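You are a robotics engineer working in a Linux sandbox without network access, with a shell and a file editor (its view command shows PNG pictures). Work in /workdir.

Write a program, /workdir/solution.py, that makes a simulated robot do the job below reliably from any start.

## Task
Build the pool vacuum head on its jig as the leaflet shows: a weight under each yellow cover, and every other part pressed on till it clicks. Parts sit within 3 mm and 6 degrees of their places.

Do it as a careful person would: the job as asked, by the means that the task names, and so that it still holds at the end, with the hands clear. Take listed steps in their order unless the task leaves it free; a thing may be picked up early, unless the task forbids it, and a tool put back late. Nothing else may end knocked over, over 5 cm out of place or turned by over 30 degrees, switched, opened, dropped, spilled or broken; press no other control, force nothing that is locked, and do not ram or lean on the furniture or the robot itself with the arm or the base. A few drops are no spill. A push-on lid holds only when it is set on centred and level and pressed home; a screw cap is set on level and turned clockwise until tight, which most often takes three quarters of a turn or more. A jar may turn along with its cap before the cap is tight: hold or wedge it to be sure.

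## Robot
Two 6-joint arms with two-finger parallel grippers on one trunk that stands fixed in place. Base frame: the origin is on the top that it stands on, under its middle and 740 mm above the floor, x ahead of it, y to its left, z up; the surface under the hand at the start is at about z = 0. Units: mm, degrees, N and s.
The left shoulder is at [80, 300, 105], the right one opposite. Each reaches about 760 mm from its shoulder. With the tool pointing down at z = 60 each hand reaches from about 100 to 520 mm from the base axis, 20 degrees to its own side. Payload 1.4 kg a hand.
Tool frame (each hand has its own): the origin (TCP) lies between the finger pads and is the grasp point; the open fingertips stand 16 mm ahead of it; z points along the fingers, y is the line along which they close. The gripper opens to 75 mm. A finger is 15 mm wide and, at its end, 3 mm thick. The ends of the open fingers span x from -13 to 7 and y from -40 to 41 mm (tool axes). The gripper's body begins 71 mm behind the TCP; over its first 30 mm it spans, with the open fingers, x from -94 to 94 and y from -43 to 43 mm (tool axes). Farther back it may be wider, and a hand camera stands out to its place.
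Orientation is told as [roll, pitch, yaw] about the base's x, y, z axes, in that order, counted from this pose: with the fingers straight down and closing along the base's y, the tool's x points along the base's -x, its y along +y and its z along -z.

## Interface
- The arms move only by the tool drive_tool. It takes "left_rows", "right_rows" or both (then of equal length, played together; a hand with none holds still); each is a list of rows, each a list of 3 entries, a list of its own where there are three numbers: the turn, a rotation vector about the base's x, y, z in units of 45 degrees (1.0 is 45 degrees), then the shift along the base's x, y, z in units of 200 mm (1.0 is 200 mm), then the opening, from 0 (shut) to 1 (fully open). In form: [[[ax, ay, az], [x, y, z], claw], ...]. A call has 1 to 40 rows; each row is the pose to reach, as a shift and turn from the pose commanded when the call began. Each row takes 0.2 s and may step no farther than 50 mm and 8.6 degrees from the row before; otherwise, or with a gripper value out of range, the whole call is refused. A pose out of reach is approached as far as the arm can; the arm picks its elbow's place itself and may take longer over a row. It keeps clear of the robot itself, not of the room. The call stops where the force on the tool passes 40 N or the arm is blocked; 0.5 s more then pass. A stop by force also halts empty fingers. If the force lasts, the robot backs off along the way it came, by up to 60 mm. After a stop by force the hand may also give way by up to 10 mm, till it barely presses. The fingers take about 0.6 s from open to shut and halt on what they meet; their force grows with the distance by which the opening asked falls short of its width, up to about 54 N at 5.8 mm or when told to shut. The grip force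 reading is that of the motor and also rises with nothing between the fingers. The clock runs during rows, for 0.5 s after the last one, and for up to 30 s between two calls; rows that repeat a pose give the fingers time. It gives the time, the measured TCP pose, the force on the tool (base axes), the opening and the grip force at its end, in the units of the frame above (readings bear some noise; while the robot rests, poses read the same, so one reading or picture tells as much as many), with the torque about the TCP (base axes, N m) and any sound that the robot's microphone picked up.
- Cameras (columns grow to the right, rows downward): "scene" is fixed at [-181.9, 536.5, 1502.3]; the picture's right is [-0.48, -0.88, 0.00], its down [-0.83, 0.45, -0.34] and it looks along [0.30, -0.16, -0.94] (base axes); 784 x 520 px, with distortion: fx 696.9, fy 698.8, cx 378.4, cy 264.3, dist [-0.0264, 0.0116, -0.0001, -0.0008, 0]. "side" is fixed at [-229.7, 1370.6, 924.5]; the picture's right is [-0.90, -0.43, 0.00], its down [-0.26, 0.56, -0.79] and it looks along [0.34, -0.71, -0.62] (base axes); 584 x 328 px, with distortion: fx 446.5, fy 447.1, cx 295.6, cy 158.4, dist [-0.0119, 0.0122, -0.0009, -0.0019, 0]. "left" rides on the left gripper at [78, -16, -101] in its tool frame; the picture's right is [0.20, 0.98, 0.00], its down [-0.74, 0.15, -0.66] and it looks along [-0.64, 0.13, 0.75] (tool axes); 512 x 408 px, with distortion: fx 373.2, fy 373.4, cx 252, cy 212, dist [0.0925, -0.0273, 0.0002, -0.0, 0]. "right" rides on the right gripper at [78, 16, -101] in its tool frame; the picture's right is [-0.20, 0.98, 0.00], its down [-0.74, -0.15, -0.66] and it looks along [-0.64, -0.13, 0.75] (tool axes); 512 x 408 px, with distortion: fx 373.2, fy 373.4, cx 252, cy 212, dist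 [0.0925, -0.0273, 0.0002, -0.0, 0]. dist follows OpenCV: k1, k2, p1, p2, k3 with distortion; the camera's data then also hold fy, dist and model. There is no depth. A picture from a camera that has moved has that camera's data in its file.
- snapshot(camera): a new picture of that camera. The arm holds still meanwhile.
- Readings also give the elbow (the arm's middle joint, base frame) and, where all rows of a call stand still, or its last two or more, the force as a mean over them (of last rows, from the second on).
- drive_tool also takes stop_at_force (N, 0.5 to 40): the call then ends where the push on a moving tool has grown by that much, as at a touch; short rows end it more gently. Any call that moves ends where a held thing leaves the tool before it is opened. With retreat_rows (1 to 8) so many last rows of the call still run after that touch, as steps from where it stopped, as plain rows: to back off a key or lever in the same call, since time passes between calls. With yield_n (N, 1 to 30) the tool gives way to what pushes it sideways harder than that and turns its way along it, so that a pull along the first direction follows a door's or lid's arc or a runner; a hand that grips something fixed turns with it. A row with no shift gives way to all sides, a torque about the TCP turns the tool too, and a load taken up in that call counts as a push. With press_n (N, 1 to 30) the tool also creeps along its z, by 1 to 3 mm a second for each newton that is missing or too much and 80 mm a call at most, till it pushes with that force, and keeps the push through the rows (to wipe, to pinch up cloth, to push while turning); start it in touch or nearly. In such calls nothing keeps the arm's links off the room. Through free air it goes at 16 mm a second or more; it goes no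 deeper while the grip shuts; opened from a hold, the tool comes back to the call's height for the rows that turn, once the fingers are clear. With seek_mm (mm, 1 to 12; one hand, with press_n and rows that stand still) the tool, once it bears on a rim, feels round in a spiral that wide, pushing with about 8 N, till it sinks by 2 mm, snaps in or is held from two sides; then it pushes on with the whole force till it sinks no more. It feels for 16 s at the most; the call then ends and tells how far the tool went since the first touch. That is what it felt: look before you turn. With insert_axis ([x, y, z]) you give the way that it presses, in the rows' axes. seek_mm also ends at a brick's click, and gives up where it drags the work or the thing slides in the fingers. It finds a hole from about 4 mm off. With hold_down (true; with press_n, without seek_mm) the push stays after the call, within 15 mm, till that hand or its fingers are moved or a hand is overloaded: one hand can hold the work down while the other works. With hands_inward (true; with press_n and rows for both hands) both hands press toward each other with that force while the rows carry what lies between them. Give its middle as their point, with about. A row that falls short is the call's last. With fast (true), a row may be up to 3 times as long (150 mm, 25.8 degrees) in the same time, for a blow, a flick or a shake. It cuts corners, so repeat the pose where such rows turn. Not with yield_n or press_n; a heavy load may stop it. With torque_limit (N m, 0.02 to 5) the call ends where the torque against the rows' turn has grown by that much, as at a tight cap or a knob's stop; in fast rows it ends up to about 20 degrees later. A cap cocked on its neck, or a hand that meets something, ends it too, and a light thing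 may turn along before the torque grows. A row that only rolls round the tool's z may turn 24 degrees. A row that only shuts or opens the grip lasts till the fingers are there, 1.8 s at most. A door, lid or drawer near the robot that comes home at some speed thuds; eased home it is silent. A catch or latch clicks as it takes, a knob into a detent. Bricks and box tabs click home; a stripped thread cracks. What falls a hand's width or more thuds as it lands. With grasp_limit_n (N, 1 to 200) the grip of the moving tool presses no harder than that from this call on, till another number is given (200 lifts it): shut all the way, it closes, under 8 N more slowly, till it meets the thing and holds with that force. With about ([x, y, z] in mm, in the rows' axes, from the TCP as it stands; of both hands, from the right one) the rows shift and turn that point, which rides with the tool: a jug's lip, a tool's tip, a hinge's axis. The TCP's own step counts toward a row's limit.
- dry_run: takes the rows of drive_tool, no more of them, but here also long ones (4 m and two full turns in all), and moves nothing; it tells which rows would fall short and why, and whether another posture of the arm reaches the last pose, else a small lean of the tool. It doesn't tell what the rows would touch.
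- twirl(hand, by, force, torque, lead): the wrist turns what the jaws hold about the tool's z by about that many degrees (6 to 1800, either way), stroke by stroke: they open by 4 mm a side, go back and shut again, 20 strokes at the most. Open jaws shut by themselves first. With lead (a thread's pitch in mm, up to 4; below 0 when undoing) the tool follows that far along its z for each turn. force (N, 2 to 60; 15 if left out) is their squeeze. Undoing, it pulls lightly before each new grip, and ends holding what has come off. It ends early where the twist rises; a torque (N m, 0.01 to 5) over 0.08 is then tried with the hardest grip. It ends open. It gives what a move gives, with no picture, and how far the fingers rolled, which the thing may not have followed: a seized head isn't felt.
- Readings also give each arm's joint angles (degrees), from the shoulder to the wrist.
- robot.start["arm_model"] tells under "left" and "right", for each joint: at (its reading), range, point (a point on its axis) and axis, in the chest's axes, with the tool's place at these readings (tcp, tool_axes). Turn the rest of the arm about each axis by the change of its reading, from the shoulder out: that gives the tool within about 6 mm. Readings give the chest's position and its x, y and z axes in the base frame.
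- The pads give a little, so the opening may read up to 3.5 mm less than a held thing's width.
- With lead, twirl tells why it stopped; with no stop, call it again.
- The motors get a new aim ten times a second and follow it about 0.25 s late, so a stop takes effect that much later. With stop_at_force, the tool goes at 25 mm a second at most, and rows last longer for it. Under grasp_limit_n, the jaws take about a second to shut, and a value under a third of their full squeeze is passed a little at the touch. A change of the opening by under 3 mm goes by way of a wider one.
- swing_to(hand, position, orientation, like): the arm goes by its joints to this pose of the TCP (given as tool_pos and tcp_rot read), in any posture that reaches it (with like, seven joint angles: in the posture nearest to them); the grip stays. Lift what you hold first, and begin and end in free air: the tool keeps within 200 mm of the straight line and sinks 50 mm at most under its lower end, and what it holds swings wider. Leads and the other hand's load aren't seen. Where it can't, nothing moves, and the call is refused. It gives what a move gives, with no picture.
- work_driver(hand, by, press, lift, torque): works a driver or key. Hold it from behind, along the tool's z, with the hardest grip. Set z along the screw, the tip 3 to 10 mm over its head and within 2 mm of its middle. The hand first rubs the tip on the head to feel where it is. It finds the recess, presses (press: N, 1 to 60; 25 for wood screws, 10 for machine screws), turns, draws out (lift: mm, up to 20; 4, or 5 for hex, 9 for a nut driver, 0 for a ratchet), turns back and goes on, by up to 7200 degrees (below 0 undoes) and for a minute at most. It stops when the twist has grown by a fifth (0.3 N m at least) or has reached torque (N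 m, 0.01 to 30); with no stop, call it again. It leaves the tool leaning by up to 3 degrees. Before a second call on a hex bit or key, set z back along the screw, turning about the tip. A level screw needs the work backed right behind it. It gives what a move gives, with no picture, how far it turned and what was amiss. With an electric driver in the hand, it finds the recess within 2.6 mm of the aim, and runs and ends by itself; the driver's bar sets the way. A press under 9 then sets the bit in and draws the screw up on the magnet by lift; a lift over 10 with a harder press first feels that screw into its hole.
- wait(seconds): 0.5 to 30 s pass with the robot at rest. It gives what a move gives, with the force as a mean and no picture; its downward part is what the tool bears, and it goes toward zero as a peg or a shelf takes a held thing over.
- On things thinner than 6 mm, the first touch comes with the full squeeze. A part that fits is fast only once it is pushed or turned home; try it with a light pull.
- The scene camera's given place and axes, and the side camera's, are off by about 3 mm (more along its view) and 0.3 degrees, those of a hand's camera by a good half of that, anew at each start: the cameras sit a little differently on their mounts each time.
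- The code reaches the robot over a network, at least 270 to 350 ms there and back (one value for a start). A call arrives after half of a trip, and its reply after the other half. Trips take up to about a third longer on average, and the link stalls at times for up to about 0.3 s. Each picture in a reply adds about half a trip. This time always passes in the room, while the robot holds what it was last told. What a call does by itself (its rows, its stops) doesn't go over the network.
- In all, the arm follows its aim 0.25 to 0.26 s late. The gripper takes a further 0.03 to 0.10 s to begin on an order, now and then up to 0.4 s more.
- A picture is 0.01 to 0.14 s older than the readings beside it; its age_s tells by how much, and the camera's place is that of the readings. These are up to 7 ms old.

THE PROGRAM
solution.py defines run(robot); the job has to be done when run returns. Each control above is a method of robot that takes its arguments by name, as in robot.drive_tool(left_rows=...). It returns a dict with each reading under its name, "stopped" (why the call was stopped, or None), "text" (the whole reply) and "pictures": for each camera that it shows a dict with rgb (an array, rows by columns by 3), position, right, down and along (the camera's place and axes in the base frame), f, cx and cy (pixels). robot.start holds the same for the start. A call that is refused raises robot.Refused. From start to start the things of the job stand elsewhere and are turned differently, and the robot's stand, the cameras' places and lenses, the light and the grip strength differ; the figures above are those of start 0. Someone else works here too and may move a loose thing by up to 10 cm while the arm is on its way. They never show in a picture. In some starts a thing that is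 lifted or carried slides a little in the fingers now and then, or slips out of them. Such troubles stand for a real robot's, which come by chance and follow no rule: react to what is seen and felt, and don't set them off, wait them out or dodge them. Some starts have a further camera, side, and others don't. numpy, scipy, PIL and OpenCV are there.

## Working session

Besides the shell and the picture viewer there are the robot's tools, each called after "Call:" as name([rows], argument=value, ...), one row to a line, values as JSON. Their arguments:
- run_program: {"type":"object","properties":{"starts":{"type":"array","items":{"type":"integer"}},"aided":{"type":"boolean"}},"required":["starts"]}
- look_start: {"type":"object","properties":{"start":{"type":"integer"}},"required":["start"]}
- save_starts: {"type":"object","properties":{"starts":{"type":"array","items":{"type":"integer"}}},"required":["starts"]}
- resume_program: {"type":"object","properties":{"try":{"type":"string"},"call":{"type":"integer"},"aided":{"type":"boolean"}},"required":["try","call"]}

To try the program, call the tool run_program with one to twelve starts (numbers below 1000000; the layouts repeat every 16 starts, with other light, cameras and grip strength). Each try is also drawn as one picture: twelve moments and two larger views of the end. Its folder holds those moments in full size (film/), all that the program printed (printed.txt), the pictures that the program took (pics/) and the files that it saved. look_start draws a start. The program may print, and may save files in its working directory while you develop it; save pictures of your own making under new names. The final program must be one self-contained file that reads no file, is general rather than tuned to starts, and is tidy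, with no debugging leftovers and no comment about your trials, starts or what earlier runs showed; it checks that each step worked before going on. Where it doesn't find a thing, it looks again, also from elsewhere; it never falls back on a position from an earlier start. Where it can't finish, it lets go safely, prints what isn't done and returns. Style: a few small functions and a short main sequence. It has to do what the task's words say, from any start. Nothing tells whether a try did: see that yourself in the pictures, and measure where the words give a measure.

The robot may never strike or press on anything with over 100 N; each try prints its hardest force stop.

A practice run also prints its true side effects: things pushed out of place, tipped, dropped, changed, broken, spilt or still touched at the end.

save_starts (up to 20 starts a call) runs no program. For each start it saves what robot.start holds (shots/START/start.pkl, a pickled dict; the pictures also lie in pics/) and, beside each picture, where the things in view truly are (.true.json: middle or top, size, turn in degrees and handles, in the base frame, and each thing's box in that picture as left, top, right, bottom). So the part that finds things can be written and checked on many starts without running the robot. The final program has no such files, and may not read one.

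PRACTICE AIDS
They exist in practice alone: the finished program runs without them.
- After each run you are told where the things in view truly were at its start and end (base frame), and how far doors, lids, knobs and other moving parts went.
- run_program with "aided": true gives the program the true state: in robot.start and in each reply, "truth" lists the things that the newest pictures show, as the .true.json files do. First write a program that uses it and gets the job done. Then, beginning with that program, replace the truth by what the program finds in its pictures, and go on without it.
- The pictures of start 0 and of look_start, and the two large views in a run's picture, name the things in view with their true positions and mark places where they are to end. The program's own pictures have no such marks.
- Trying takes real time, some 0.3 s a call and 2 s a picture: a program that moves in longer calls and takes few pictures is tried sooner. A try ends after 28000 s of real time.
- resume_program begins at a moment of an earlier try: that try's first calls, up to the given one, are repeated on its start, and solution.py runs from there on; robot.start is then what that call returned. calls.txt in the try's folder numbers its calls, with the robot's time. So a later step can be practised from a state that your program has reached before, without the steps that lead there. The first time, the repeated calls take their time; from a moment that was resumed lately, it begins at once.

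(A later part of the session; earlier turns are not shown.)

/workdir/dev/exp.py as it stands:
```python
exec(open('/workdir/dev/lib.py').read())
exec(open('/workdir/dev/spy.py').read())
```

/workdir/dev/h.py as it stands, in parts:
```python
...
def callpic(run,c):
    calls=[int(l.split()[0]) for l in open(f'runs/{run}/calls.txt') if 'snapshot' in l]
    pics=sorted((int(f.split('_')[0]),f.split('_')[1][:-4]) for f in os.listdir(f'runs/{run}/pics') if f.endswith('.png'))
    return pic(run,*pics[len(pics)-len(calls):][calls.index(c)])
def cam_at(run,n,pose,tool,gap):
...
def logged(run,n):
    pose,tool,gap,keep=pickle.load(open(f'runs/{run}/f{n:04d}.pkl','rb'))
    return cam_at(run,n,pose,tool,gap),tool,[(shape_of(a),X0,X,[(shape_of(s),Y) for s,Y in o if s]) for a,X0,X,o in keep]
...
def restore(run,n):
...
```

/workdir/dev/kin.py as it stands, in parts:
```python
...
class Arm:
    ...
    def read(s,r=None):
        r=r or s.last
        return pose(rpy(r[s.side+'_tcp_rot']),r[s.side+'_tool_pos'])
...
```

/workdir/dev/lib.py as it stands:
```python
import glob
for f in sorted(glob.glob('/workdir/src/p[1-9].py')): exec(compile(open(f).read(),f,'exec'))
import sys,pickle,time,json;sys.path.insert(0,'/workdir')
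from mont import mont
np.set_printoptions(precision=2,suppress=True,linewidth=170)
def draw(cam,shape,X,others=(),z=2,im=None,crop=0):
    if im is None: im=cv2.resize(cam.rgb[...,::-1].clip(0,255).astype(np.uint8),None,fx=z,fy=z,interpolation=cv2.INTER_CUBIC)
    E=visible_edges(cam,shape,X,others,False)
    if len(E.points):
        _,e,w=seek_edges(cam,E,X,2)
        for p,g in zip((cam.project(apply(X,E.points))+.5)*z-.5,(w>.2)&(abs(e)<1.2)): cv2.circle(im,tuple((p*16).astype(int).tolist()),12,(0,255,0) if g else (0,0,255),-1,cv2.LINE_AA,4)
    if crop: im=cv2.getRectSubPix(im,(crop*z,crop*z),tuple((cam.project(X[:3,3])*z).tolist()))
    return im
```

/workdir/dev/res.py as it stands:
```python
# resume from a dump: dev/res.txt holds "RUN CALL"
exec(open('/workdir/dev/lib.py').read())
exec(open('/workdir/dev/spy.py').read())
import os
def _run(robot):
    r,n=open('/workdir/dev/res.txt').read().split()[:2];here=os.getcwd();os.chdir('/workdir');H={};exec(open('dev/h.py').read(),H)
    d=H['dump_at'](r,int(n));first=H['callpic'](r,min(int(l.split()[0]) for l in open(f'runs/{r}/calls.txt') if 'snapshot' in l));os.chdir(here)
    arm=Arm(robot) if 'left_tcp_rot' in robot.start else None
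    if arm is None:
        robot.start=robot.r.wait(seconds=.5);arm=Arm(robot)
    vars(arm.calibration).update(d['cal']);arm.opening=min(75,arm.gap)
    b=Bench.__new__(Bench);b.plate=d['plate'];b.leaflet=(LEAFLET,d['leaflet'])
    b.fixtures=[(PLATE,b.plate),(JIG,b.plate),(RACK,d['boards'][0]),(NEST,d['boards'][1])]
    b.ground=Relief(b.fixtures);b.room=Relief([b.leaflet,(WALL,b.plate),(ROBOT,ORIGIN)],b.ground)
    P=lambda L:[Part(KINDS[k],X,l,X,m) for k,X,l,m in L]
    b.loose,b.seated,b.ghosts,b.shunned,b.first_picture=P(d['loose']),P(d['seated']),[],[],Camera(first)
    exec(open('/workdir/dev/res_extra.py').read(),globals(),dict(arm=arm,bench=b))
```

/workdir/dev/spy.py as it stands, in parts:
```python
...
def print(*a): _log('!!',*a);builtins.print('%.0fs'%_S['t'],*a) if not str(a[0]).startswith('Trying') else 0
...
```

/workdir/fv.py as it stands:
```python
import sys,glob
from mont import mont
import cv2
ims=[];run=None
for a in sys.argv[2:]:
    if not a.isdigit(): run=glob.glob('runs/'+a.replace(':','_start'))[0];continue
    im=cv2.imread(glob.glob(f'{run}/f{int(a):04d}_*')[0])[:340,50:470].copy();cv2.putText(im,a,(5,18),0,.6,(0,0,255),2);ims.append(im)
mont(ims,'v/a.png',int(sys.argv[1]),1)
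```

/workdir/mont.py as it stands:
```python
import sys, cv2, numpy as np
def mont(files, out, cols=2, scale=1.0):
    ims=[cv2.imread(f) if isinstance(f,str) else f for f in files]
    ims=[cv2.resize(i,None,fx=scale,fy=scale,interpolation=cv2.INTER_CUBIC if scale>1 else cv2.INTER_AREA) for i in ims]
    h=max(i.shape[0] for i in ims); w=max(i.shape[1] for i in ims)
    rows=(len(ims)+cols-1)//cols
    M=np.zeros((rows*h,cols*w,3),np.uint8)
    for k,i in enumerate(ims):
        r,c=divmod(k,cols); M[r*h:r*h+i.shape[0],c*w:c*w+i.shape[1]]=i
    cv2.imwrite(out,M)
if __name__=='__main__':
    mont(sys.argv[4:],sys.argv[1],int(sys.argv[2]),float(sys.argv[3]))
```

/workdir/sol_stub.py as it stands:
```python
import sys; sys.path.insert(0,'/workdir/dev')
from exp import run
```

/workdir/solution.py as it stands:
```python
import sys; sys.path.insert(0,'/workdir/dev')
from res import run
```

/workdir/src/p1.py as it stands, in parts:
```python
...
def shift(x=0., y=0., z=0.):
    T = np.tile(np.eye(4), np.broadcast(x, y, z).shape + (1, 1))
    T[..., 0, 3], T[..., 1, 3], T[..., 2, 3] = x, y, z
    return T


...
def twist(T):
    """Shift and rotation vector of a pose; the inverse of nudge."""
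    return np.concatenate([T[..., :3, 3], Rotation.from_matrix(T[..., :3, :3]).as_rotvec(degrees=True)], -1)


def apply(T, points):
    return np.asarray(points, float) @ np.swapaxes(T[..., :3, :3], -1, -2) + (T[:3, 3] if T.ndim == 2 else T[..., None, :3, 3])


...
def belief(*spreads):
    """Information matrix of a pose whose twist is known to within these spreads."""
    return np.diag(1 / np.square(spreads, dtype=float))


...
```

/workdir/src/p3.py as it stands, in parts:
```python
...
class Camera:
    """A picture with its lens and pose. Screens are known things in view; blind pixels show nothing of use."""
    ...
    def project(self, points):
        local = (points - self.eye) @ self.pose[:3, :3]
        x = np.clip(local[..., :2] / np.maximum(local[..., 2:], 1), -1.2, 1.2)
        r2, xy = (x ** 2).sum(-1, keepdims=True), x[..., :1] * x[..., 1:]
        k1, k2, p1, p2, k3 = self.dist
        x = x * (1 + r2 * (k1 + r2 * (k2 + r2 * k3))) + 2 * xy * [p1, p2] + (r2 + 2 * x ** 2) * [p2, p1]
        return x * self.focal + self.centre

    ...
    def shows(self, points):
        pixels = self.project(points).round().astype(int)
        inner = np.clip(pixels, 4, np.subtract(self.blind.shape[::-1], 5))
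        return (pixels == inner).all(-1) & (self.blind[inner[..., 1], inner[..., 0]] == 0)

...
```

```bash
cd /workdir; cp sol_stub.py solution.py; cut -c1-260 runs/021_start38/out.txt; sed -n 30,100p runs/019_start38/out.txt | cut -c1-240
```

```text
1106s cpu 5 call 2 survey [0, 0, 0, 0, 0] seated 15
 plan wheel at [594. 747.  19.] like 0.69 cost 44 w 14 skew [ -9. -17.  -8.] q [-42.  63.  46.  18.  87.  21.] stop (array([369., 136.,  19.]), array([0., 0., 1.]))
  #4 m_whe 0.75/4 [ 2.1 -1.4 -0.7] [-2.  -3.9 -2.2]
   inspected wheel [597. 746.  18.] q [-45.  38.  75.  19.  76. 107.]
 plan wheel at [597. 746.  18.] like 0.69 cost 40 w 14 skew [-10. -16.   0.] q [-41.  61.  48.  15.  90.  29.] stop (array([369., 136.,  19.]), array([0., 0., 1.]))
  #8 m_whe 0.62/5 [ 0.7 -0.3 -1.2] [-0.2 -0.2  0.5]
 picked wheel at [597. 746.  17.] like 0.69 cost 40 w 14 skew [-10. -16.   0.] q [-41.  61.  48.  15.  90.  29.] stop (array([369., 136.,  19.]), array([0., 0., 1.])) gap 13.0
  #15 held (0.24 0.38) 0.38/28 [ 5.9 -3.  -7.1] [ -7.9 -13.3  -0.9]
 put down lags 0.6 1.3 1.8 0.9 -0.0
1182s cpu 37 call 24 survey [0, 0, 0, 0, 0] seated 15
 plan wheel at [369. 135.  26.] like 1.00 cost 2 w 14 skew [ 0. -0.  0.] q [28. 23. 93. 58. 90. -2.] stop None
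  #27 m_whe 0.84/4 [ 26.6  20.5 -12.1] [ -37.5  -72.2 -118.5]
 picked None gap 38.4
!! Trying again: the wheel lies otherwise than it seemed.
1202s cpu 39 call 31 survey [0, 0, 0, 0, 0] seated 15
 plan wheel at [395. 156.  14.] like 1.00 cost 24 w 38 skew [0. 0. 0.] q [ 17.   7. 124.  20.  69. -34.] stop (array([275.,  24.,  19.]), array([0., 0., 1.]))
  #36 m_whe 0.79/5 [-1.4 -1.5  0.5] [0.2 0.7 0.4]
 picked wheel at [394. 154.  14.] like 1.00 cost 24 w 38 skew [0. 0. 0.] q [ 17.   7. 124.  20.  69. -34.] stop (array([275.,  24.,  19.]), array([0., 0., 1.])) gap 36.0
  #46 held (0.68 0.67) 0.68/2 [-0.  -0.6  0.1] [ 0.1 -0.1  0.2]
 put down lags 0.7 -0.5 0.2 0.6 1.2 0.7 0.4 0.9 2.2 1.0 -1.4
1268s cpu 54 call 61 survey [0, 0, 0, 0, 0] seated 15
 plan wheel at [277.  24.  20.] like 1.00 cost 2 w 14 skew [ 0. -0.  0.] q [52. 23. 94. 57. 89. -7.] stop None
  #64 m_whe 0.68/4 [-0.1  0.1 -0.4] [ -50.2   86.  -149.7]
  #68 m_whe 0.64/5 [-0.6 -0.6  0.4] [-0.4  0.6 -0.2]
 picked wheel at [276.  23.  20.] like 1.00 cost 2 w 14 skew [ 0. -0.  0.] q [53. 23. 94. 57. 90. -7.] stop None gap 12.9
  #77 seat (0.84 0.85) 0.84/2 [0.  0.5 0.2] [-0.   0.   0.1] 0.68/1 [ 1.1 -0.2 -0.5] [ 0.1 -0.   0. ]
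  #80 seat (0.84 0.88) 0.84/2 [-0.1 -0.   0.1] [0.  0.  0.1] 0.62/1 [ 1.4 -0.5 -0.2] [ 0.1  0.  -0. ]
 pressed wheel True [ 0.   0.5 -0.3] lead [ 0.2 -0.7 -0.9] lags 0.3 0.5 -0.9 0.0 0.4 0.5 0.6 0.9 0.9 0.4 0.5 0.3 0.4 0.5 0.0 0.6 0.7 1.2 0.3 0.0 0.1*
  #104 check
1338s cpu 59 call 106 survey [0, 0, 0, 0, 0] seated 16
 plan hose cuff at [469. 484.  33.] like 0.64 cost 5 w 38 skew [0. 0. 0.] q [-24.  30.  81.  49.  91.   2.] stop None
  #108 m_hos 0.84/4 [1.4 0.1 1. ] [ 0.  -0.1 78.3]
   inspected hose cuff [470. 484.  34.] q [-26.  18.  89.  55.  89.  88.]
  #111 m_hos 0.90/5 [0.6 0.5 0.4] [-0.2  0.1  0.1]
 picked hose cuff at [471. 485.  35.] like 0.64 cost 5 w 38 skew [0. 0. 0.] q [-24.  31.  80.  49.  90.   0.] stop None gap 36.7
  #119 seat (0.79 0.81) 0.79/2 [-0.   0.4 -0.3] [-0.2  0.1  0. ] 0.55/1 [-0.2 -1.3 -0.3] [-0.1 -0.  -0.2]
  #122 seat (0.82 0.83) 0.82/2 [ 0.1  0.1 -0.1] [-0.1  0.1 -0. ] 0.52/1 [-0.1 -0.9 -0.6] [-0.1 -0.1 -0.2]
 pressed hose cuff True [-0.2 -0.5 -0.4] lead [-0.5 -1.3 -0.8] lags -1.7 -0.7 0.1 -0.1 -0.3 -0.4 0.1 0.1 0.2 0.3 0.8 -0.5 1.0 0.6 0.3 1.6 2.0*
  #142 check
1400s cpu 66 call 144 survey [0, 0, 0, 0, 0] seated 17
 plan handle at [410. 809.  66.] like 0.70 cost 36 w 28 skew [ 0. -0.  0.] q [-57.  45.  54.  32.  82.  -7.] stop (array([328.,  75.,  68.]), array([0., 0., 1.]))
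  #148 m_han 0.89/5 [-0.7  0.7  0.7] [-0.2  0.7 -1. ]
 picked handle at [409. 810.  67.] like 0.70 cost 36 w 28 skew [ 0. -0.  0.] q [-57.  45.  54.  32.  82.  -7.] stop (array([328.,  75.,  68.]), array([0., 0., 1.])) gap 28.1
  #155 held (0.78 0.82) 0.78/2 [0.2 0.4 0.5] [-0.4  0.  -0.2]
 put down lags -0.0 -0.5 -0.5 0.5 0.2 0.6 1.9 0.8 -0.6
  #169 m_han 0.76/12 [-1.9  1.2 -1.5] [-0.3  0.  -1.3]
   inspected handle [326.  77.  68.] q [39. -5. 96. 71. 89. 90.]
1458s cpu 80 call 169 survey [0, 0, 0, 0, 0] seated 17
 plan handle at [326.  77.  68.] like 1.00 cost 10 w 28 skew [ 0. -0.  0.] q [ 55.  11.  98.  69. 105. -97.] stop None
  #172 m_han 0.67/5 [ 1.7 -3.   0.4] [-0.2 -1.1  0.5]
  #177 m_han 0.69/5 [ 1.8  1.1 -0.9] [ 0.7 -1.4 -0.5]
 picked handle at [326.  77.  68.] like 1.00 cost 12 w 28 skew [ 0. -0.  0.] q [ 55.  13.  95.  72. 105. -98.] stop None gap 28.7
  #183 seat (0.61 0.72) 0.72/2 [ 0.2 -0.   1.8] [-1.3 -0.1  0.7] 0.72/1 [0.3 0.4 0.8] [ 0.2 -0.   0.1]
  #186 seat (0.69 0.71) 0.69/2 [0.  0.1 0. ] [ 0.  -0.   0.1] 0.73/1 [0.3 0.9 0.6] [0.2 0.  0.2]
 pressed handle False [0.  0.9 7.1] lead [-0.5  1.3  1.1] lags 0.6 -0.7 -0.3 -0.5 0.1 0.5 0.5 0.7 1.3 1.0 1.8 2.1 1.3 2.6 2.6 3.5 W 3.5 5.0
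  #207 seat (0.69 0.71) 0.69/2 [-0.  0.  0.] [-0.   0.1  0.1] 0.72/1 [0.4 0.8 0.5] [0.1 0.  0.4]
  #210 seat (0.71 0.70) 0.71/2 [0.  0.1 0. ] [ 0.1 -0.   0.1] 0.71/1 [ 0.9 -0.4  0.5] [0.2 0.  0.1]
  #212 seat (0.71 0.70) 0.71/2 [ 0. -0.  0.] [-0.  -0.   0.1] 0.71/1 [ 1.  -0.7  0.5] [ 0.1 -0.  -0. ]
 pressed handle False [0.1 0.8 7.9] lead [ 0.2  0.2 -0.6] lags 0.7 -0.0 0.7 -0.4 0.2 1.2 2.3 3.6 W 1.6 1.7 1.0 0.1 1.0 0.9 2.2 2.9 4.3
  #232 seat (0.71 0.72) 0.71/2 [-0.1 -0.1 -0. ] [-0.1  0.1  0.1] 0.74/1 [0.5 0.6 0.3] [0.1 0.  0.2]
  #235 seat (0.71 0.71) 0.71/2 [ 0. -0.  0.] [-0.  -0.   0.1] 0.72/1 [0.4 0.8 0.7] [ 0.1 -0.1  0.3]
 pressed handle True [ 0.2  0.4 -0.6] lead [-0.5  0.6 -0.2] lags 0.2 -0.6 -0.2 -0.1 0.8 0.6 0.8 0.8 1.2 1.1 1.5 1.6 1.2 1.6 2.2 3.3 W 3.0 2.6 2.2 2.6 1.9*
  #260 check
real 02:26:08 02:33:10
 pressed weight True [ 0.  -0.2 -0.9] lead [-0.5 -1.1  0.3] lags 1.1 -0.1 -0.4 -1.3 -0.6 -0.4 -0.3 0.8 2.0 3.2 W
  #120 check 0.88/1 [-0.4  0.3  0.4] [ 0.7  0.4 -0.1] 0.69/1 [ 0.9 -0.2 -0. ] [ 0.1 -0.1  0.1]
264s cpu 66 call 122 survey [0, 0, 0, 0, 0] seated 3
 plan weight at [551.  -8.   7.] like 0.86 cost 27 w 28 skew [ 0. -0.  0.] q [ 29.  53.  55.  40.  75. -22.] stop (array([360., 120.,   7.]), array([0., 0., 1.]))
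  #124 m_wei 0.78/4 [ 1.  -0.8 -0.8] [0.6 0.2 4.5]
   inspected weight [552.  -9.   6.] q [ 28.  37.  75.  40.  87. 107.]
 plan weight at [552.  -9.   6.] like 0.86 cost 27 w 28 skew [ 0. -0.  0.] q [ 30.  53.  56.  39.  78. -18.] stop (array([360., 120.,   7.]), array([0., 0., 1.]))
  #128 m_wei 0.57/5 [-0.1 -1.9  0.7] [-0.5 -0.4 -0.2]
 picked weight at [552. -10.   7.] like 0.86 cost 27 w 28 skew [ 0. -0.  0.] q [ 30.  53.  56.  39.  78. -18.] stop (array([360., 120.,   7.]), array([0., 0., 1.])) gap 27.6
 put down lags -1.2 -1.4 -0.1 0.6 0.2 0.3 0.5 0.8 1.5 2.8 1.5 0.1
330s cpu 74 call 157 survey [0, 0, 0, 0, 0] seated 3
 plan weight at [363. 118.   7.] like 1.00 cost 2 w 28 skew [ 0. -0.  0.] q [31. 31. 89. 60. 90.  1.] stop None
  #160 m_wei 0.67/4 [ 2.  -0.6  0.8] [-0.5 -0.7 -0.5]
  #163 m_wei 0.69/5 [ 0.6  0.9 -0.4] [0.  0.7 0.2]
 picked weight at [365. 118.   7.] like 1.00 cost 2 w 28 skew [ 0. -0.  0.] q [31. 30. 89. 59. 90.  0.] stop None gap 27.5
  #169 seat (0.73 0.73) 0.73/2 [1.2 0.3 0.3] [-0.   0.3  0.1] 0.75/1 [0.1 0.3 0.1] [-0.1 -0.3 -0. ]
  #172 seat (0.69 0.69) 0.69/2 [0.1 0.  0.1] [-0.  -0.1 -0. ] 0.62/1 [0.3 0.8 0.1] [-0.  -0.3 -0. ]
 pressed weight True [ 0.9 -0.3  0.9] lead [-0.2  1.4  0.9] lags -0.5 0.1 -0.7 0.4 0.7 1.1 2.1 W
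  #183 check 0.88/1 [-1.1 -1.2  0.7] [-0.5  2.8  0.2] 0.67/1 [ 0.5 -0.8  0.1] [-0.  -0.1 -0.2]
380s cpu 77 call 185 survey [0, 0, 0, 0, 0] seated 4
 plan cover at [460. 346.   9.] like 0.86 cost 2 w 42 skew [0. 0. 0.] q [-7. 37. 79. 60. 91. 11.] stop None
  #187 m_cov 0.96/4 [ 2.5  1.5 -0.9] [ 0.2 -0.4  3. ]
  #190 m_cov 0.97/5 [ 0.1 -0.2 -0.4] [-0.   0.  -0.2]
 picked cover at [463. 347.   8.] like 0.86 cost 3 w 42 skew [0. 0. 0.] q [-7. 32. 86. 52. 93. 14.] stop None gap 41.2
  #197 seat (0.63 0.74) 0.74/2 [0.1 0.3 1.6] [-0.5 -1.6 -0.1] 0.70/1 [-0.1  0.1  0. ] [ 0.2 -0.   0.2]
  #199 seat (0.82 0.82) 0.82/2 [ 0.  -0.  -0.1] [-0.1  0.1 -0.1] 0.76/1 [ 0.6 -0.2 -0.5] [-0.1 -0.3  0.1]
 pressed cover True [ 0.6 -0.3  1.2] lead [-0.1  0.3 -0.1] lags 0.1 -0.1 -0.2 0.5 0.3 1.1 0.6 1.8 2.6*
  #210 check
425s cpu 82 call 212 survey [0, 0, 0, 0, 0] seated 5
 plan cover at [456. 240.   9.] like 0.88 cost 5 w 42 skew [ 0. -0.  0.] q [ 14.  37.  79.  64.  90. -53.] stop None
  #215 m_cov 1.00/4 [ 2.6  0.5 -0.7] [ -0.5   0.7 178.6]
  #218 m_cov 1.00/5 [-0.2 -1.4 -0.1] [-0.1  0.1 -0.2]
 picked cover at [458. 239.   8.] like 0.88 cost 4 w 42 skew [ 0. -0.  0.] q [ 13.  37.  79.  63.  90. -55.] stop None gap 41.4
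  #226 seat (0.89 0.88) 0.89/2 [0.3 0.3 0.4] [ 0.  -0.2 -0.1] 0.68/1 [0.4 0.3 0.1] [-0.1 -0.1  0.1]
  #229 seat (1.00 1.00) 1.00/2 [0.  0.2 0. ] [ 0.1 -0.1  0.1] 0.66/1 [ 0.8 -0.1 -0. ] [-0.1 -0.1  0. ]
 pressed cover True [ 1.  -0.6 -0.7] lead [-0.3 -0.8 -1.2] lags -1.5 -0.4 0.3 0.5 -0.1 -1.4 -0.5 0.6 0.8*
  #240 check
476s cpu 86 call 242 survey [0, 0, 0, 0, 0] seated 6
 plan cover at [474.  60.   9.] like 0.88 cost 6 w 42 skew [ 0. -0.  0.] q [ 23.  45.  66.  67.  85. 105.] stop None
  #244 m_cov 0.93/4 [ 1.3 -2.   0.9] [-1.   0.4  3.3]
  #248 m_cov 0.90/5 [-0.  -0.3  0.6] [ 0.6 -0.3 -0.2]
 picked cover at [475.  58.  10.] like 0.88 cost 7 w 42 skew [ 0. -0.  0.] q [ 23.  45.  67.  67.  84. 108.] stop None gap 41.5
  #258 seat (0.81 0.83) 0.81/2 [ 0.6  0.4 -0.1] [-0.1 -0.2  0.1] 0.67/1 [0.1 0.2 0.2] [0.1 0.1 0.3]
  #261 seat (0.93 0.93) 0.93/2 [ 0.1  0.1 -0. ] [ 0.  -0.3  0. ] 0.69/1 [ 0.7 -1.2  0.1] [ 0.1  0.1 -0.1]
  #263 seat (0.92 0.94) 0.92/2 [ 0.   0.  -0.1] [ 0.  -0.1  0. ] 0.71/1 [ 0.9 -1.1  0.3] [ 0.1  0.1 -0.1]
 pressed cover True [-0.2  0.8 -0.6] lead [-1.3  0.8 -0.3] lags -0.8 0.0 0.2 1.1 0.5 0.2 1.5 2.5 3.7 W
  #275 check
537s cpu 92 call 277 survey [0, 0, 0, 0, 0] seated 7
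 plan cover at [559. 106.   9.] like 0.87 cost 28 w 42 skew [ 0. -0.  0.] q [ 27.  40.  80.  28. 114.  33.] stop (array([303.,  48.,   9.]), array([0., 0., 1.]))
  #279 m_cov 0.92/4 [ 2.3  1.  -1.7] [   1.1    0.6 -176.7]
   inspected cover [561. 107.   7.] q [ 18.  26.  89.  37.  87. 107.]
 plan cover at [561. 107.   7.] like 0.87 cost 29 w 42 skew [ 0. -0.  0.] q [ 27.  41.  78.  29. 117.  36.] stop (array([303.,  48.,   9.]), array([0., 0., 1.]))
  #282 m_cov 0.84/5 [ 0.4 -1.2  1. ] [-0.2  0.5 -0.1]
 picked cover at [562. 105.   8.] like 0.87 cost 29 w 42 skew [ 0. -0.  0.] q [ 27.  41.  78.  29. 117.  36.] stop (array([303.,  48.,   9.]), array([0., 0., 1.])) gap 41.4
 put down lags 2.1 -0.0 -0.9 -0.2 -0.8 -0.2 -0.5 0.1 1.1 2.2 1.1 -1.8
601s cpu 104 call 308 survey [0, 0, 0, 0, 0] seated 7
 plan cover at [305.  46.   8.] like 1.00 cost 3 w 42 skew [ 0. -0.  0.] q [46. 30. 90. 59. 90.  1.] stop None
  #311 m_cov 1.00/4 [ 0.5 -0.2  1.1] [0.2 0.1 0.1]
  #315 m_cov 1.00/5 [ 0.7 -0.   0.1] [-0.1 -0.1  0. ]
 picked cover at [306.  46.  10.] like 1.00 cost 3 w 42 skew [ 0. -0.  0.] q [46. 30. 90. 59. 90.  1.] stop None gap 41.3
  #323 seat (0.95 0.95) 0.95/2 [-0.1  0.4 -0. ] [-0.   0.1  0.1] 0.66/1 [ 0.5 -0.2  0.5] [-0.1  0.1 -0. ]
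  #326 seat (0.98 0.99) 0.98/2 [0.  0.1 0. ] [-0.  -0.   0.1] 0.59/1 [ 1.1 -0.9 -0. ] [ 0.1 -0.  -0.1]
 pressed cover True [ 0.6  0.4 -0.9] lead [-0.5 -0.5 -0.5] lags 0.1 -0.7 -0.1 0.9 1.1 1.1 1.2 0.7 0.6*
  #337 check
653s cpu 109 call 339 survey [0, 0, 0, 0, 0] seated 8
 plan wheel at [164. 567.  19.] like 0.58 cost 1 w 14 skew [0. 0. 0.] q [-67.  15. 106.  59.  90. -12.] stop None
  #341 m_whe 0.89/4 [0.7 2.2 0.1] [2.3 3.7 1.2]
  #344 m_whe 0.86/5 [-0.4  0.3  0.1] [0.5 0.7 0.6]
 picked wheel at [164. 569.  19.] like 0.58 cost 2 w 14 skew [0. 0. 0.] q [-65.  11. 110.  54.  94.  -9.] stop None gap 13.1
  #352 seat (0.76 0.81) 0.76/2 [-0.1  0.4 -0. ] [ 0.1  0.  -0.1] 0.70/1 [-0.1  0.   0.4] [0.2 0.2 0.4]
  #354 seat (0.82 0.79) 0.82/2 [-0. -0.  0.] [ 0.   0.  -0.1] 0.69/1 [-0.4  0.1  0.7] [0.2 0.4 0.5]
```

View /workdir/runs/021_start38/film.png

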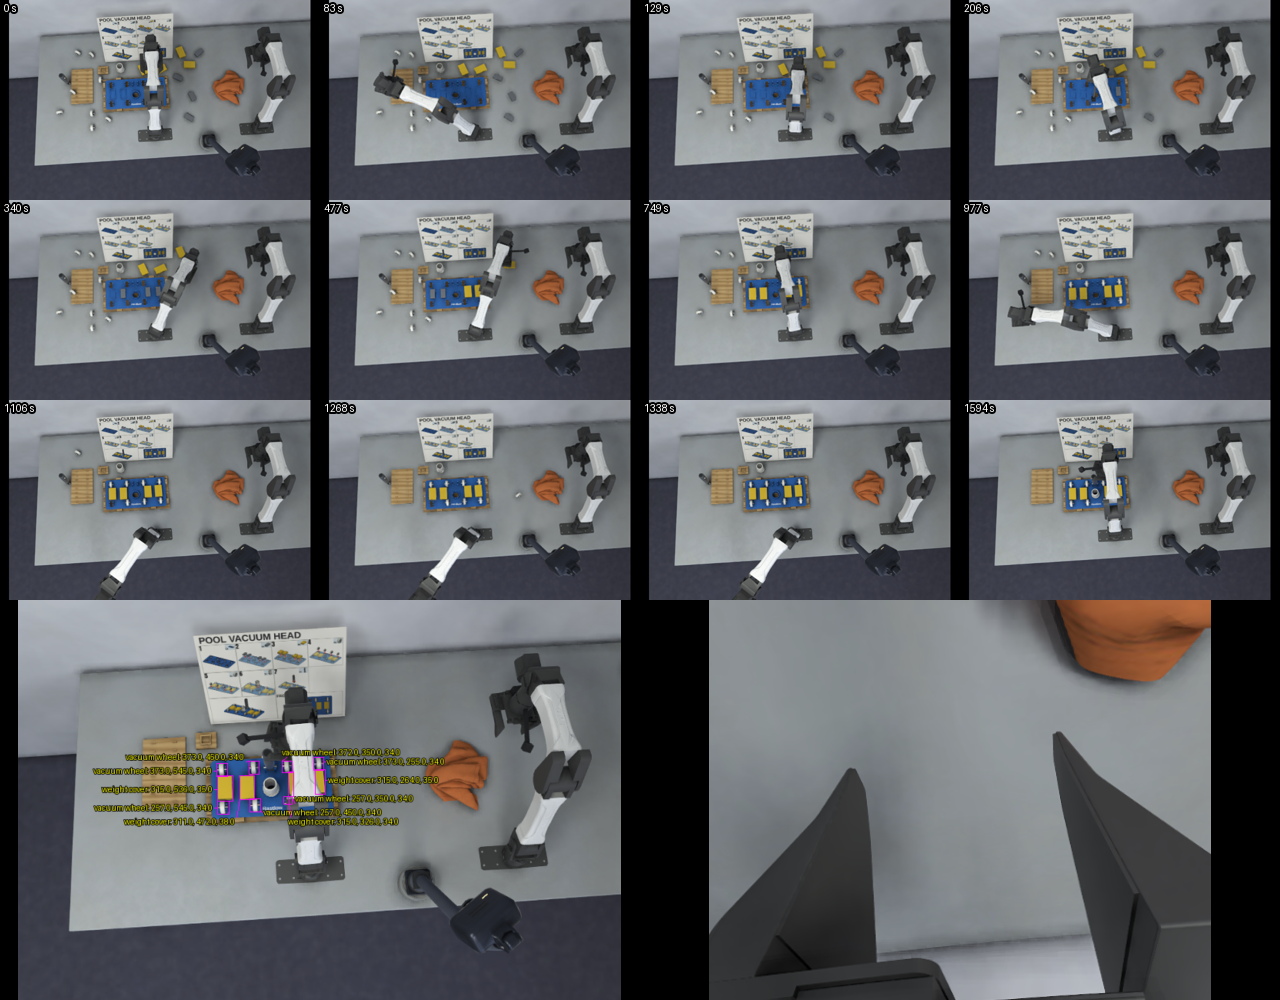

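```bash
cd /workdir; ls runs/019_start38 | grep -v '^[bf][0-9]'; grep -n "call" runs/019_start38/out.txt | grep -v survey | head -20 | cut -c1-220; sed -n 100,162p runs/019_start38/out.txt | grep -E "pressed|call|seat" | cut -c1-220; sed -n '270,277p' runs/019_start38/calls.txt
```

```text
calls.txt
film
film.png
out.txt
pics
printed.txt
solution.py
  #354 seat (0.82 0.79) 0.82/2 [-0. -0.  0.] [ 0.   0.  -0.1] 0.69/1 [-0.4  0.1  0.7] [0.2 0.4 0.5]
 pressed wheel True [-0.2 -0.4  1.1] lead [-0.6  0.7 -1.3] lags 1.7 1.5 0.7 0.1 -0.5 -0.6 -0.8 -0.7 -0.1 -1.0 -0.4 -0.1 -0.2 -0.1 -0.6 -0.4 -0.6 -0.5 -1.5*
711s cpu 116 call 377 survey [0, 0, 0, 0, 0] seated 9
  #393 seat (0.79 0.82) 0.79/2 [0.4 0.5 0.1] [-0.4 -0.   0.1] 0.69/1 [0.2 0.4 0.1] [ 0.1 -0.   0.3]
  #396 seat (0.69 0.78) 0.78/2 [ 0.3 -0.2 -0.3] [-1.1 -1.4 -0.3] 0.68/1 [ 0.9 -0.2  0.2] [0.1 0.1 0.1]
 pressed wheel True [ 0.8 -0.  -1. ] lead [-0.9  0.3 -0.5] lags -0.2 0.1 -0.6 0.1 0.1 0.5 0.5 0.2 0.8 0.1 0.1 0.3 0.5 0.4 -0.4 -0.2 -0.8 0.4 0.0 0.0 -0.5*
775s cpu 123 call 421 survey [0, 0, 0, 0, 0] seated 10
  #437 seat (0.79 0.81) 0.79/2 [-0.4  0.4 -0.1] [ 0.1 -0.  -0.1] 0.67/1 [ 0.8 -1.2 -0.3] [0.3 0.2 0.1]
  #440 seat (0.66 0.72) 0.66/2 [-0.  0.  0.] [ 0.1 -0.  -0.1] 0.67/1 [ 0.7 -0.2 -0.5] [0.2 0.  0.3]
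 pressed wheel True [ 0.6 -0.   0.2] lead [-1.   0.3 -0.7] lags -0.9 -0.3 0.3 -0.1 -0.7 -0.7 -0.1 -0.8 -0.6 -0.4 -1.2 -1.2 -1.0 -1.1 -0.2 -0.1 -0.6 0.2 0.6 -0.0 0.7*
846s cpu 128 call 465 survey [0, 0, 0, 0, 0] seated 11
  #482 seat (0.75 0.74) 0.75/2 [-0.3  0.4 -0. ] [ 0.2 -0.  -0.1] 0.72/1 [ 1.4 -1.6 -0.4] [0.3 0.  0.1]
  #485 seat (0.77 0.76) 0.77/2 [-0.1  0.1 -0. ] [ 0.2 -0.  -0.1] 0.67/1 [ 1.  -0.6 -0.4] [ 0.3 -0.   0.2]
 pressed wheel True [ 0.3  0.6 -0.6] lead [-1.1  0.3  0.3] lags -0.0 1.5 0.8 -0.2 -0.1 0.1 0.2 0.3 1.1 0.8 0.6 1.5 1.1 1.2 1.0 1.5 1.7 2.0 1.2 1.4 1.1 1.3*
914s cpu 135 call 511 survey [0, 0, 0, 0, 0] seated 12
  #525 seat (0.76 0.83) 0.76/2 [0.5 0.4 0.3] [-0.2  0.   0. ] 0.73/1 [ 0.3  0.5 -0.3] [-0.1 -0.   0.2]
  #529 seat (0.81 0.86) 0.81/2 [ 0.1 -0.   0.1] [-0.1  0.  -0. ] 0.75/1 [-0.   0.7  0.1] [-0.1 -0.   0.2]
 pressed wheel True [ 0.6 -0.9 -0.7] lead [-0.3  0.9 -0.1] lags 0.1 0.0 0.4 0.3 0.8 0.5 0.6 0.4 -0.1 0.5 1.0 0.1 0.5 0.2 0.2 0.2 0.7 0.5 -0.0 -0.4 -0.2*
980s cpu 142 call 554 survey [0, 0, 0, 0, 0] seated 13
  #567 seat (0.91 0.88) 0.91/2 [0.1 0.2 0.1] [-0. -0. -0.] 0.67/1 [ 0.7 -0.4 -0.5] [-0.1 -0.1 -0. ]
  #570 seat (0.93 0.91) 0.93/2 [ 0.  0. -0.] [ 0. -0.  0.] 0.69/1 [ 0.5  0.1 -0.2] [-0.  -0.1  0.1]
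 pressed wheel True [-0.1  0.1  1. ] lead [-0.8  0.7 -0.9] lags 0.5 1.1 0.8 -0.2 0.7 0.1 0.5 0.3 0.0 0.0 0.2 0.0 0.3 -0.2 0.1 -0.2 0.5 0.0 0.0 0.0*
1041s cpu 147 call 594 survey [0, 0, 0, 0, 0] seated 14
  #609 seat (0.44 0.84) 0.84/28 [2.  0.3 2.9] [ 1.6 20.1  0.2] 0.68/1 [ 1.  -0.7 -0.4] [ 0.2 -0.1 -0. ]
  #612 seat (0.73 0.88) 0.88/2 [ 1.4  0.1 -2.3] [-0.5 -2.5 -0.2] 0.66/1 [0.6 0.8 0.1] [ 0.1 -0.1  0.2]
  #614 seat (0.91 0.91) 0.91/2 [ 0.1  0.  -0. ] [-0.  0.  0.] 0.68/1 [ 0.7  0.4 -0.1] [ 0.1 -0.1  0.2]
 pressed wheel True [ 0.1 -1.1  1.9] lead [-1.1 -0.2 -1. ] lags -0.2 0.4 0.8 0.5 0.6 -0.4 -0.3 -0.2 -1.1 -1.1 -1.3 -1.0 -0.7 0.3 0.1 0.3 -0.1 0.0 -0.7*
1110s cpu 157 call 637 survey [0, 0, 0, 0, 0] seated 15
270 521.0 s drive_tool
271 522.1 s drive_tool
272 523.1 s drive_tool
273 528.6 s drive_tool
274 530.0 s drive_tool
275 531.6 s drive_tool
276 536.8 s drive_tool
277 537.2 s snapshot
```

```bash
cd /workdir; cat > t46.py <<'E'
exec(open('dev/h.py').read())
run='019_start38';ims=[]
a,b=restore(run,637)
calls=[int(l.split()[0]) for l in open(f'runs/{run}/calls.txt') if 'snapshot' in l]
for n in (263,275,323,326,337):
    im=callpic(run,n)['rgb'][...,::-1].copy();cv2.putText(im,str(n),(5,18),0,.6,(0,0,255),2);ims.append(im)
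mont(ims,'v/a.png',3,1)
E
python t46.py
```

```text
Traceback (most recent call last):
  File "/workdir/t46.py", line 6, in <module>
    im=callpic(run,n)['rgb'][...,::-1].copy();cv2.putText(im,str(n),(5,18),0,.6,(0,0,255),2);ims.append(im)
       ~~~~~~~^^^^^^^
  File "<string>", line 9, in callpic
ValueError: 275 is not in list
```

```bash
cd /workdir; cat > t46.py <<'E'
exec(open('dev/h.py').read())
run='019_start38';ims=[]
for n in (263,323,326,352,354,393):
    im=callpic(run,n)['rgb'][...,::-1].copy();cv2.putText(im,str(n),(5,18),0,.6,(0,0,255),2);ims.append(im)
mont(ims,'v/a.png',3,1)
ims=[]
for n in (242,277,308,339,377,421,465,511,554,594,637):
    p=callpic(run,n);c=Camera(p);a,b=restore(run,637);u=c.project(apply(b.plate,[0,100,5]))
    im=cv2.resize(cv2.getRectSubPix(p['rgb'][...,::-1].copy(),(70,70),tuple(u.tolist())),None,fx=4,fy=4,interpolation=cv2.INTER_CUBIC);cv2.putText(im,str(n),(5,18),0,.6,(0,0,255),2);ims.append(im)
mont(ims,'v/b.png',4,1)
E
python t46.py
```

```text
(no output)
```

View /workdir/v/a.png

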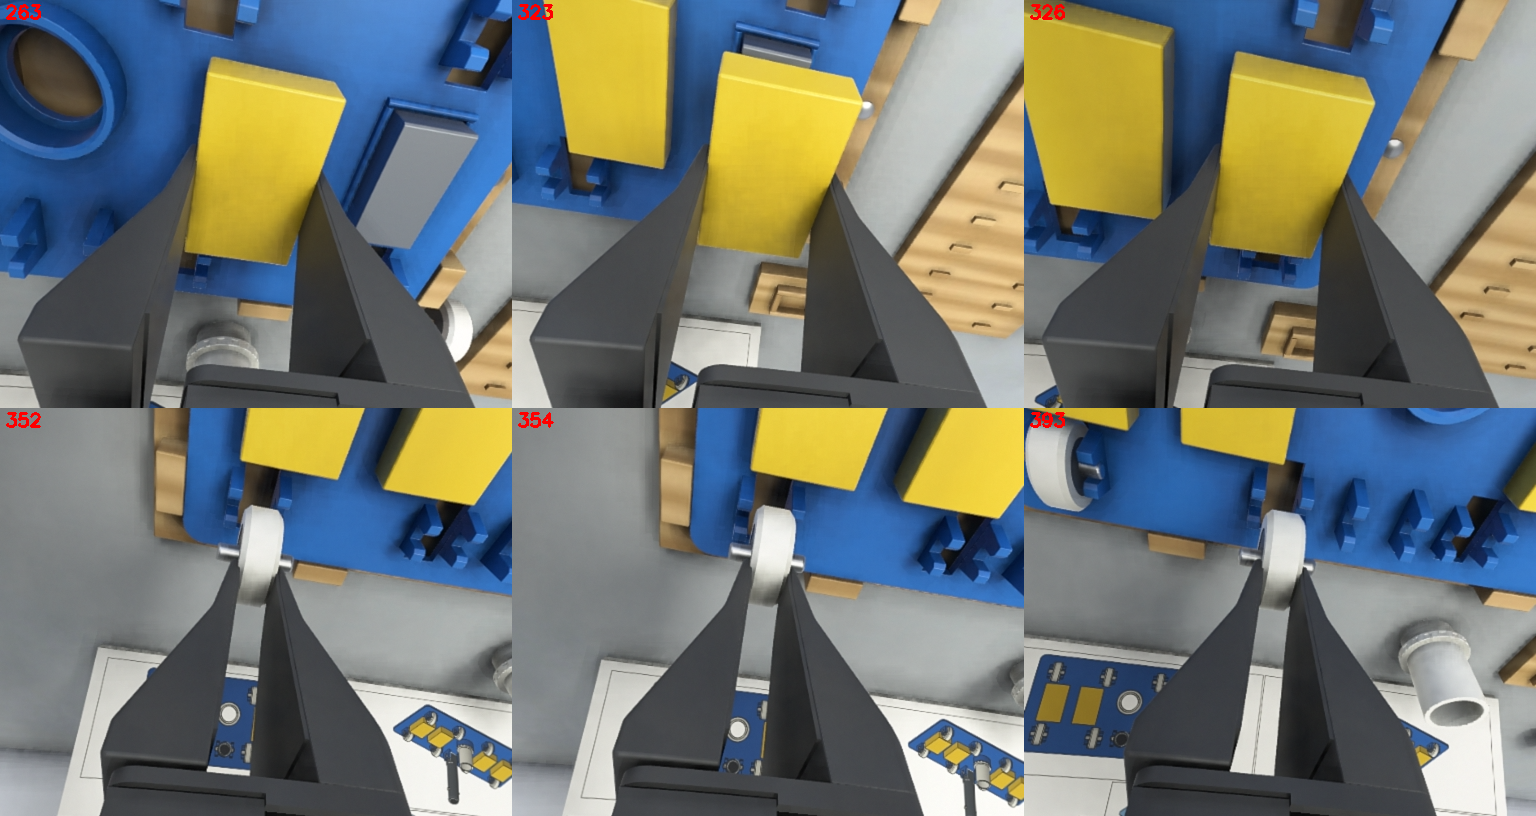

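```bash
cd /workdir; cat > t46.py <<'E'
exec(open('dev/h.py').read())
ims=[]
for run,ns in (('019_start38',(323,326,352,393,396,525,529,567,570)),('021_start38',(77,80,119,122,183,186))):
  for n in ns:
    try: c,tool,L=logged(run,n)
    except Exception as e: print(n,repr(e));continue
    P=[l for l in L if l[0] is PLATE][0][2];H=[(l[0],l[2]) for l in L if l[0] is not PLATE]
    o=[]
    for seat in COVER.seats:
        S=P@shift(*seat)
        if c.shows(apply(S,COVER.shape.points)).mean()<.3: continue
        X,sc=fit(c,COVER.shape,S,belief(4,4,3,4,4,4),[(PLATE,P)]+H,(12,8,5,3,2))
        o+=[seat[1],'%.2f'%sc,twist(inv(S)@X).round(1)]
    print(run,n,*o)
E
python t46.py; head -3 runs/021_start38/calls.txt; ls runs/021_start38/pics | head -3;  ls runs/021_start38/pics | wc -l
```

```text
019_start38 323 74 0.92 [ 0.5 -0.3 -0.5  0.3 -0.2  0. ] 136 0.29 [ 0.2  6.3  0.2 -1.6 -0.3 -1.1]
019_start38 326 74 0.83 [ 0.8 -0.5 -0.8  0.2 -0.8 -0. ] 136 0.00 [1.5 0.7 3.8 0.6 2.  0.5]
019_start38 352 -136 0.98 [-0.4  0.2  0.6  0.2 -0.1  0.3] -74 0.88 [ 0.2  0.9 -0.5 -0.4  0.3 -0.1]
019_start38 393 -74 0.97 [-0.3  0.1  0.5 -0.  -0.4  0.2]
019_start38 396 -74 0.98 [-0.2 -0.   0.3 -0.2 -0.2  0.2]
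019_start38 525 -136 0.92 [0.4 0.  0.3 0.7 1.1 0.6] -74 0.89 [ 1.   0.5 -0.7 -0.2 -0.6 -0.1]
019_start38 529 -136 0.91 [-0.1 -0.5  0.2  0.1  0.  -0.1] -74 0.90 [ 0.8 -0.   0.1 -0.5 -1.3 -0.6]
019_start38 567 -136 0.83 [ 0.9 -0.5 -0.8 -0.  -0.3  0.3] -74 0.97 [ 1.8 -0.4 -1.7  0.7 -1.1  0.3] 74 0.93 [ 1.3  1.6 -1.3  0.7 -0.4 -0.3]
019_start38 570 -136 0.82 [ 1.  -0.6 -0.8  0.  -0.4  0.3] -74 0.97 [ 1.9 -0.4 -1.5  0.8 -1.1  0.2] 74 0.99 [ 1.7  1.9 -1.7  0.7 -0.5 -0.4]
77 ValueError('77 is not in list')
80 ValueError('80 is not in list')
119 ValueError('119 is not in list')
021_start38 122 -74 0.00 [ 0.2  0.   0.1 -0.  -0.1  0.1] 74 0.01 [-0.6 -0.7 -0.7  0.1  0.4  0. ] 136 0.00 [-0.5 -0.  -0.3 -0.2  0.2  0.1]
183 IndexError('list index out of range')
186 ValueError('186 is not in list')
1 2.0 s drive_tool
2 7.3 s drive_tool
3 7.5 s snapshot
689_scene.json
689_scene.png
691_scene.json
68
```

```bash
cd /workdir; cat > t46.py <<'E'
exec(open('dev/h.py').read())
run='021_start38'
calls=[int(l.split()[0]) for l in open(f'runs/{run}/calls.txt') if 'snapshot' in l];print(calls[-40:])
_cp=callpic
def callpic(run,n): return _cp(run,n+638)
for n in (77,80,119,122,183,186):
    try: c,tool,L=logged(run,n)
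    except Exception as e: print(n,repr(e));continue
    P=[l for l in L if l[0] is PLATE][0][2];H=[(l[0],l[2]) for l in L if l[0] is not PLATE]
    o=[]
    for seat in COVER.seats:
        S=P@shift(*seat)
        if c.shows(apply(S,COVER.shape.points)).mean()<.3: continue
        X,sc=fit(c,COVER.shape,S,belief(4,4,3,4,4,4),[(PLATE,P)]+H,(12,8,5,3,2))
        o+=[seat[1],'%.2f'%sc,twist(inv(S)@X).round(1)]
    print(run,n,*o)
E
python t46.py; sed -n '268,277p' runs/021_start38/calls.txt
```

```text
[594, 596, 599, 609, 612, 614, 637, 639, 641, 645, 652, 661, 664, 668, 673, 683, 698, 701, 705, 714, 717, 743, 745, 748, 756, 759, 781, 785, 792, 804, 806, 809, 814, 820, 823, 844, 847, 849, 869, 872]
77 ValueError('715 is not in list')
80 ValueError('718 is not in list')
119 ValueError('757 is not in list')
122 ValueError('760 is not in list')
183 ValueError('821 is not in list')
186 ValueError('824 is not in list')
268 511.2 s drive_tool
269 512.3 s drive_tool
270 513.4 s drive_tool
271 514.5 s drive_tool
272 515.5 s drive_tool
273 521.0 s drive_tool
274 522.2 s drive_tool
275 523.8 s drive_tool
276 529.1 s drive_tool
277 529.5 s snapshot
```

```bash
cd /workdir; sed -i 's/n+638/n+637/' t46.py; python t46.py | tail -n +2
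```

```text
77 IndexError('list index out of range')
80 IndexError('list index out of range')
119 IndexError('list index out of range')
122 IndexError('list index out of range')
183 IndexError('list index out of range')
186 IndexError('list index out of range')
```

```bash
cd /workdir; sed -i 's/pics\[len(pics)-len(calls):\]\[calls.index(c)\]/pics[calls.index(c)-len(calls)]/' dev/h.py; python t46.py | tail -n +2
```

```text
021_start38 77 74 0.91 [-1.6 -2.5  2.2  4.9 -3.7 -0.4] 136 0.90 [ 0.1  0.3  1.3  0.4 -0.3 -0.1]
021_start38 80 74 0.49 [-3.5 -1.3  4.2 -1.2 -1.9 -1.3] 136 0.91 [ 0.   0.2  1.3  0.1 -0.3 -0.1]
021_start38 119 74 0.83 [-2.3 -0.6  2.4  5.4 -3.4 -0.6] 136 0.83 [ 0.7  2.1  0.1 -0.  -0.4 -0.6]
021_start38 122 -74 1.00 [ 0.1  0.1  0.1 -0.1 -0.2  0.1] 74 0.82 [-2.3 -0.4  2.6  5.5 -3.2 -0.6] 136 0.82 [ 0.9  2.7  0.2 -0.1 -0.3 -0.8]
021_start38 183 -136 0.97 [-0.5 -1.7 -0.5 -1.5 -0.2  0.5] -74 0.95 [-0.3 -0.8 -1.3 -1.   0.7 -0. ]
021_start38 186 -136 0.93 [-0.4 -1.4  0.5 -1.9  0.2  0.6] -74 0.97 [-0.5 -1.1 -1.4 -1.1 -0.8  0.4]
```

```bash
cd /workdir; python fv.py 4 021:38 4 8 15 27 36 46 183 186
```

```text
(no output)
```

View /workdir/v/a.png

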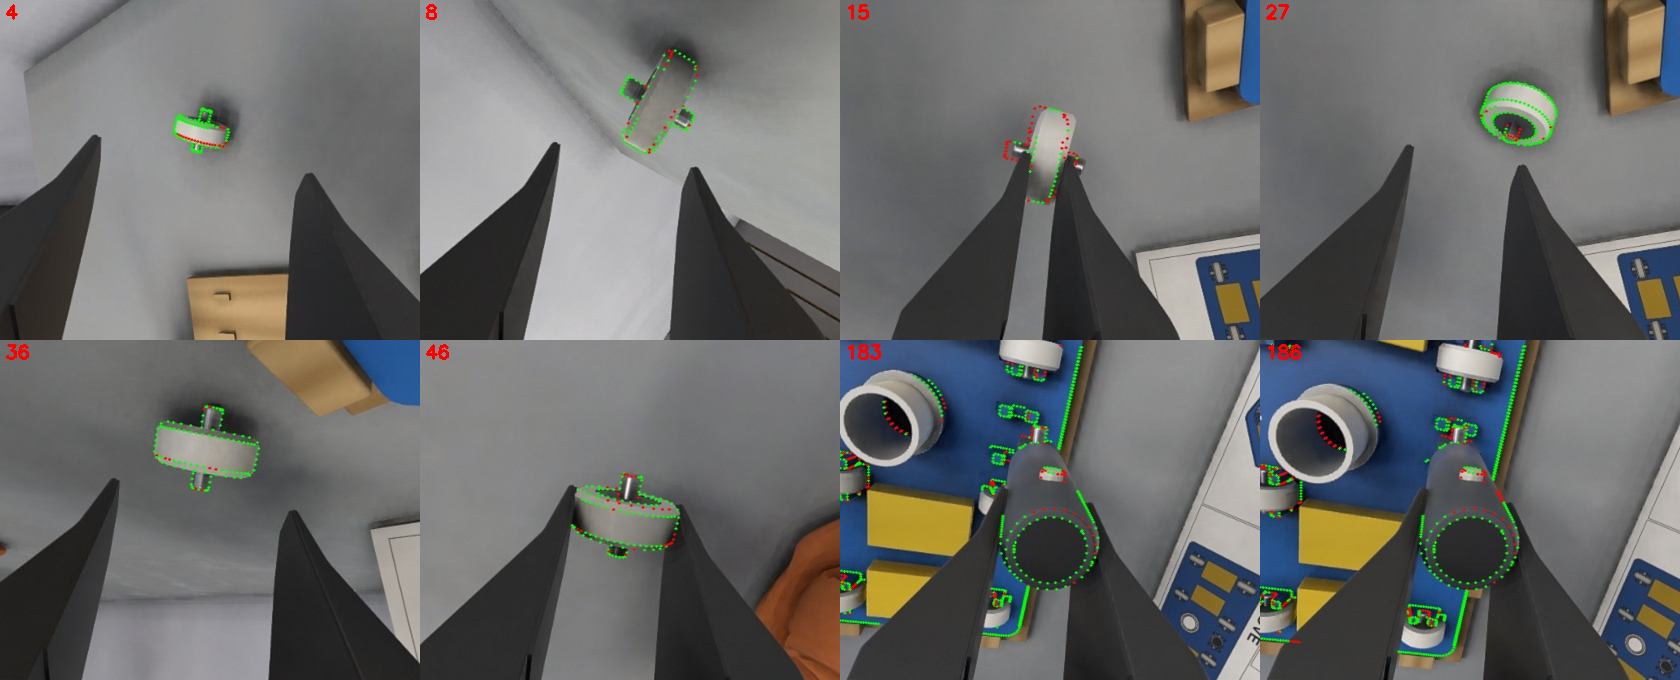

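```bash
cd /workdir; cat > t46.py <<'E'
exec(open('dev/h.py').read())
run='021_start38'
_cp=callpic
def callpic(run,n): return _cp(run,n+637)
c,tool,L=logged(run,15);sh,X0,X,o=L[0]
ims=[draw(c,sh,X0,o,4,crop=150),draw(c,sh,X,o,4,crop=150)]
R=[]
for x,z in product(range(-12,13,4),repeat=2):
    Y=tool@shift(x,0,z)@inv(tool)@X0
    R.append(fit(c,sh,Y,np.diag(1/np.array([5,1.2,5,6,8,6.])**2),o,(12,8,5,3,2)))
Y,sc=max(R,key=lambda r:r[1]);print(sc,(inv(tool)@Y).round(2),(inv(tool)@X0).round(2),sep='\n')
ims.append(draw(c,sh,Y,o,4,crop=150));mont(ims,'v/a.png',3,1)
E
python t46.py
```

```text
0.5749047979247258
[[-0.63 -0.02 -0.78 -4.27]
 [ 0.09  0.99 -0.1   2.04]
 [ 0.77 -0.13 -0.62 28.93]
 [ 0.    0.    0.    1.  ]]
[[-0.63 -0.   -0.78 -0.54]
 [-0.    1.   -0.    0.  ]
 [ 0.78  0.   -0.63 25.37]
 [ 0.    0.    0.    1.  ]]
```

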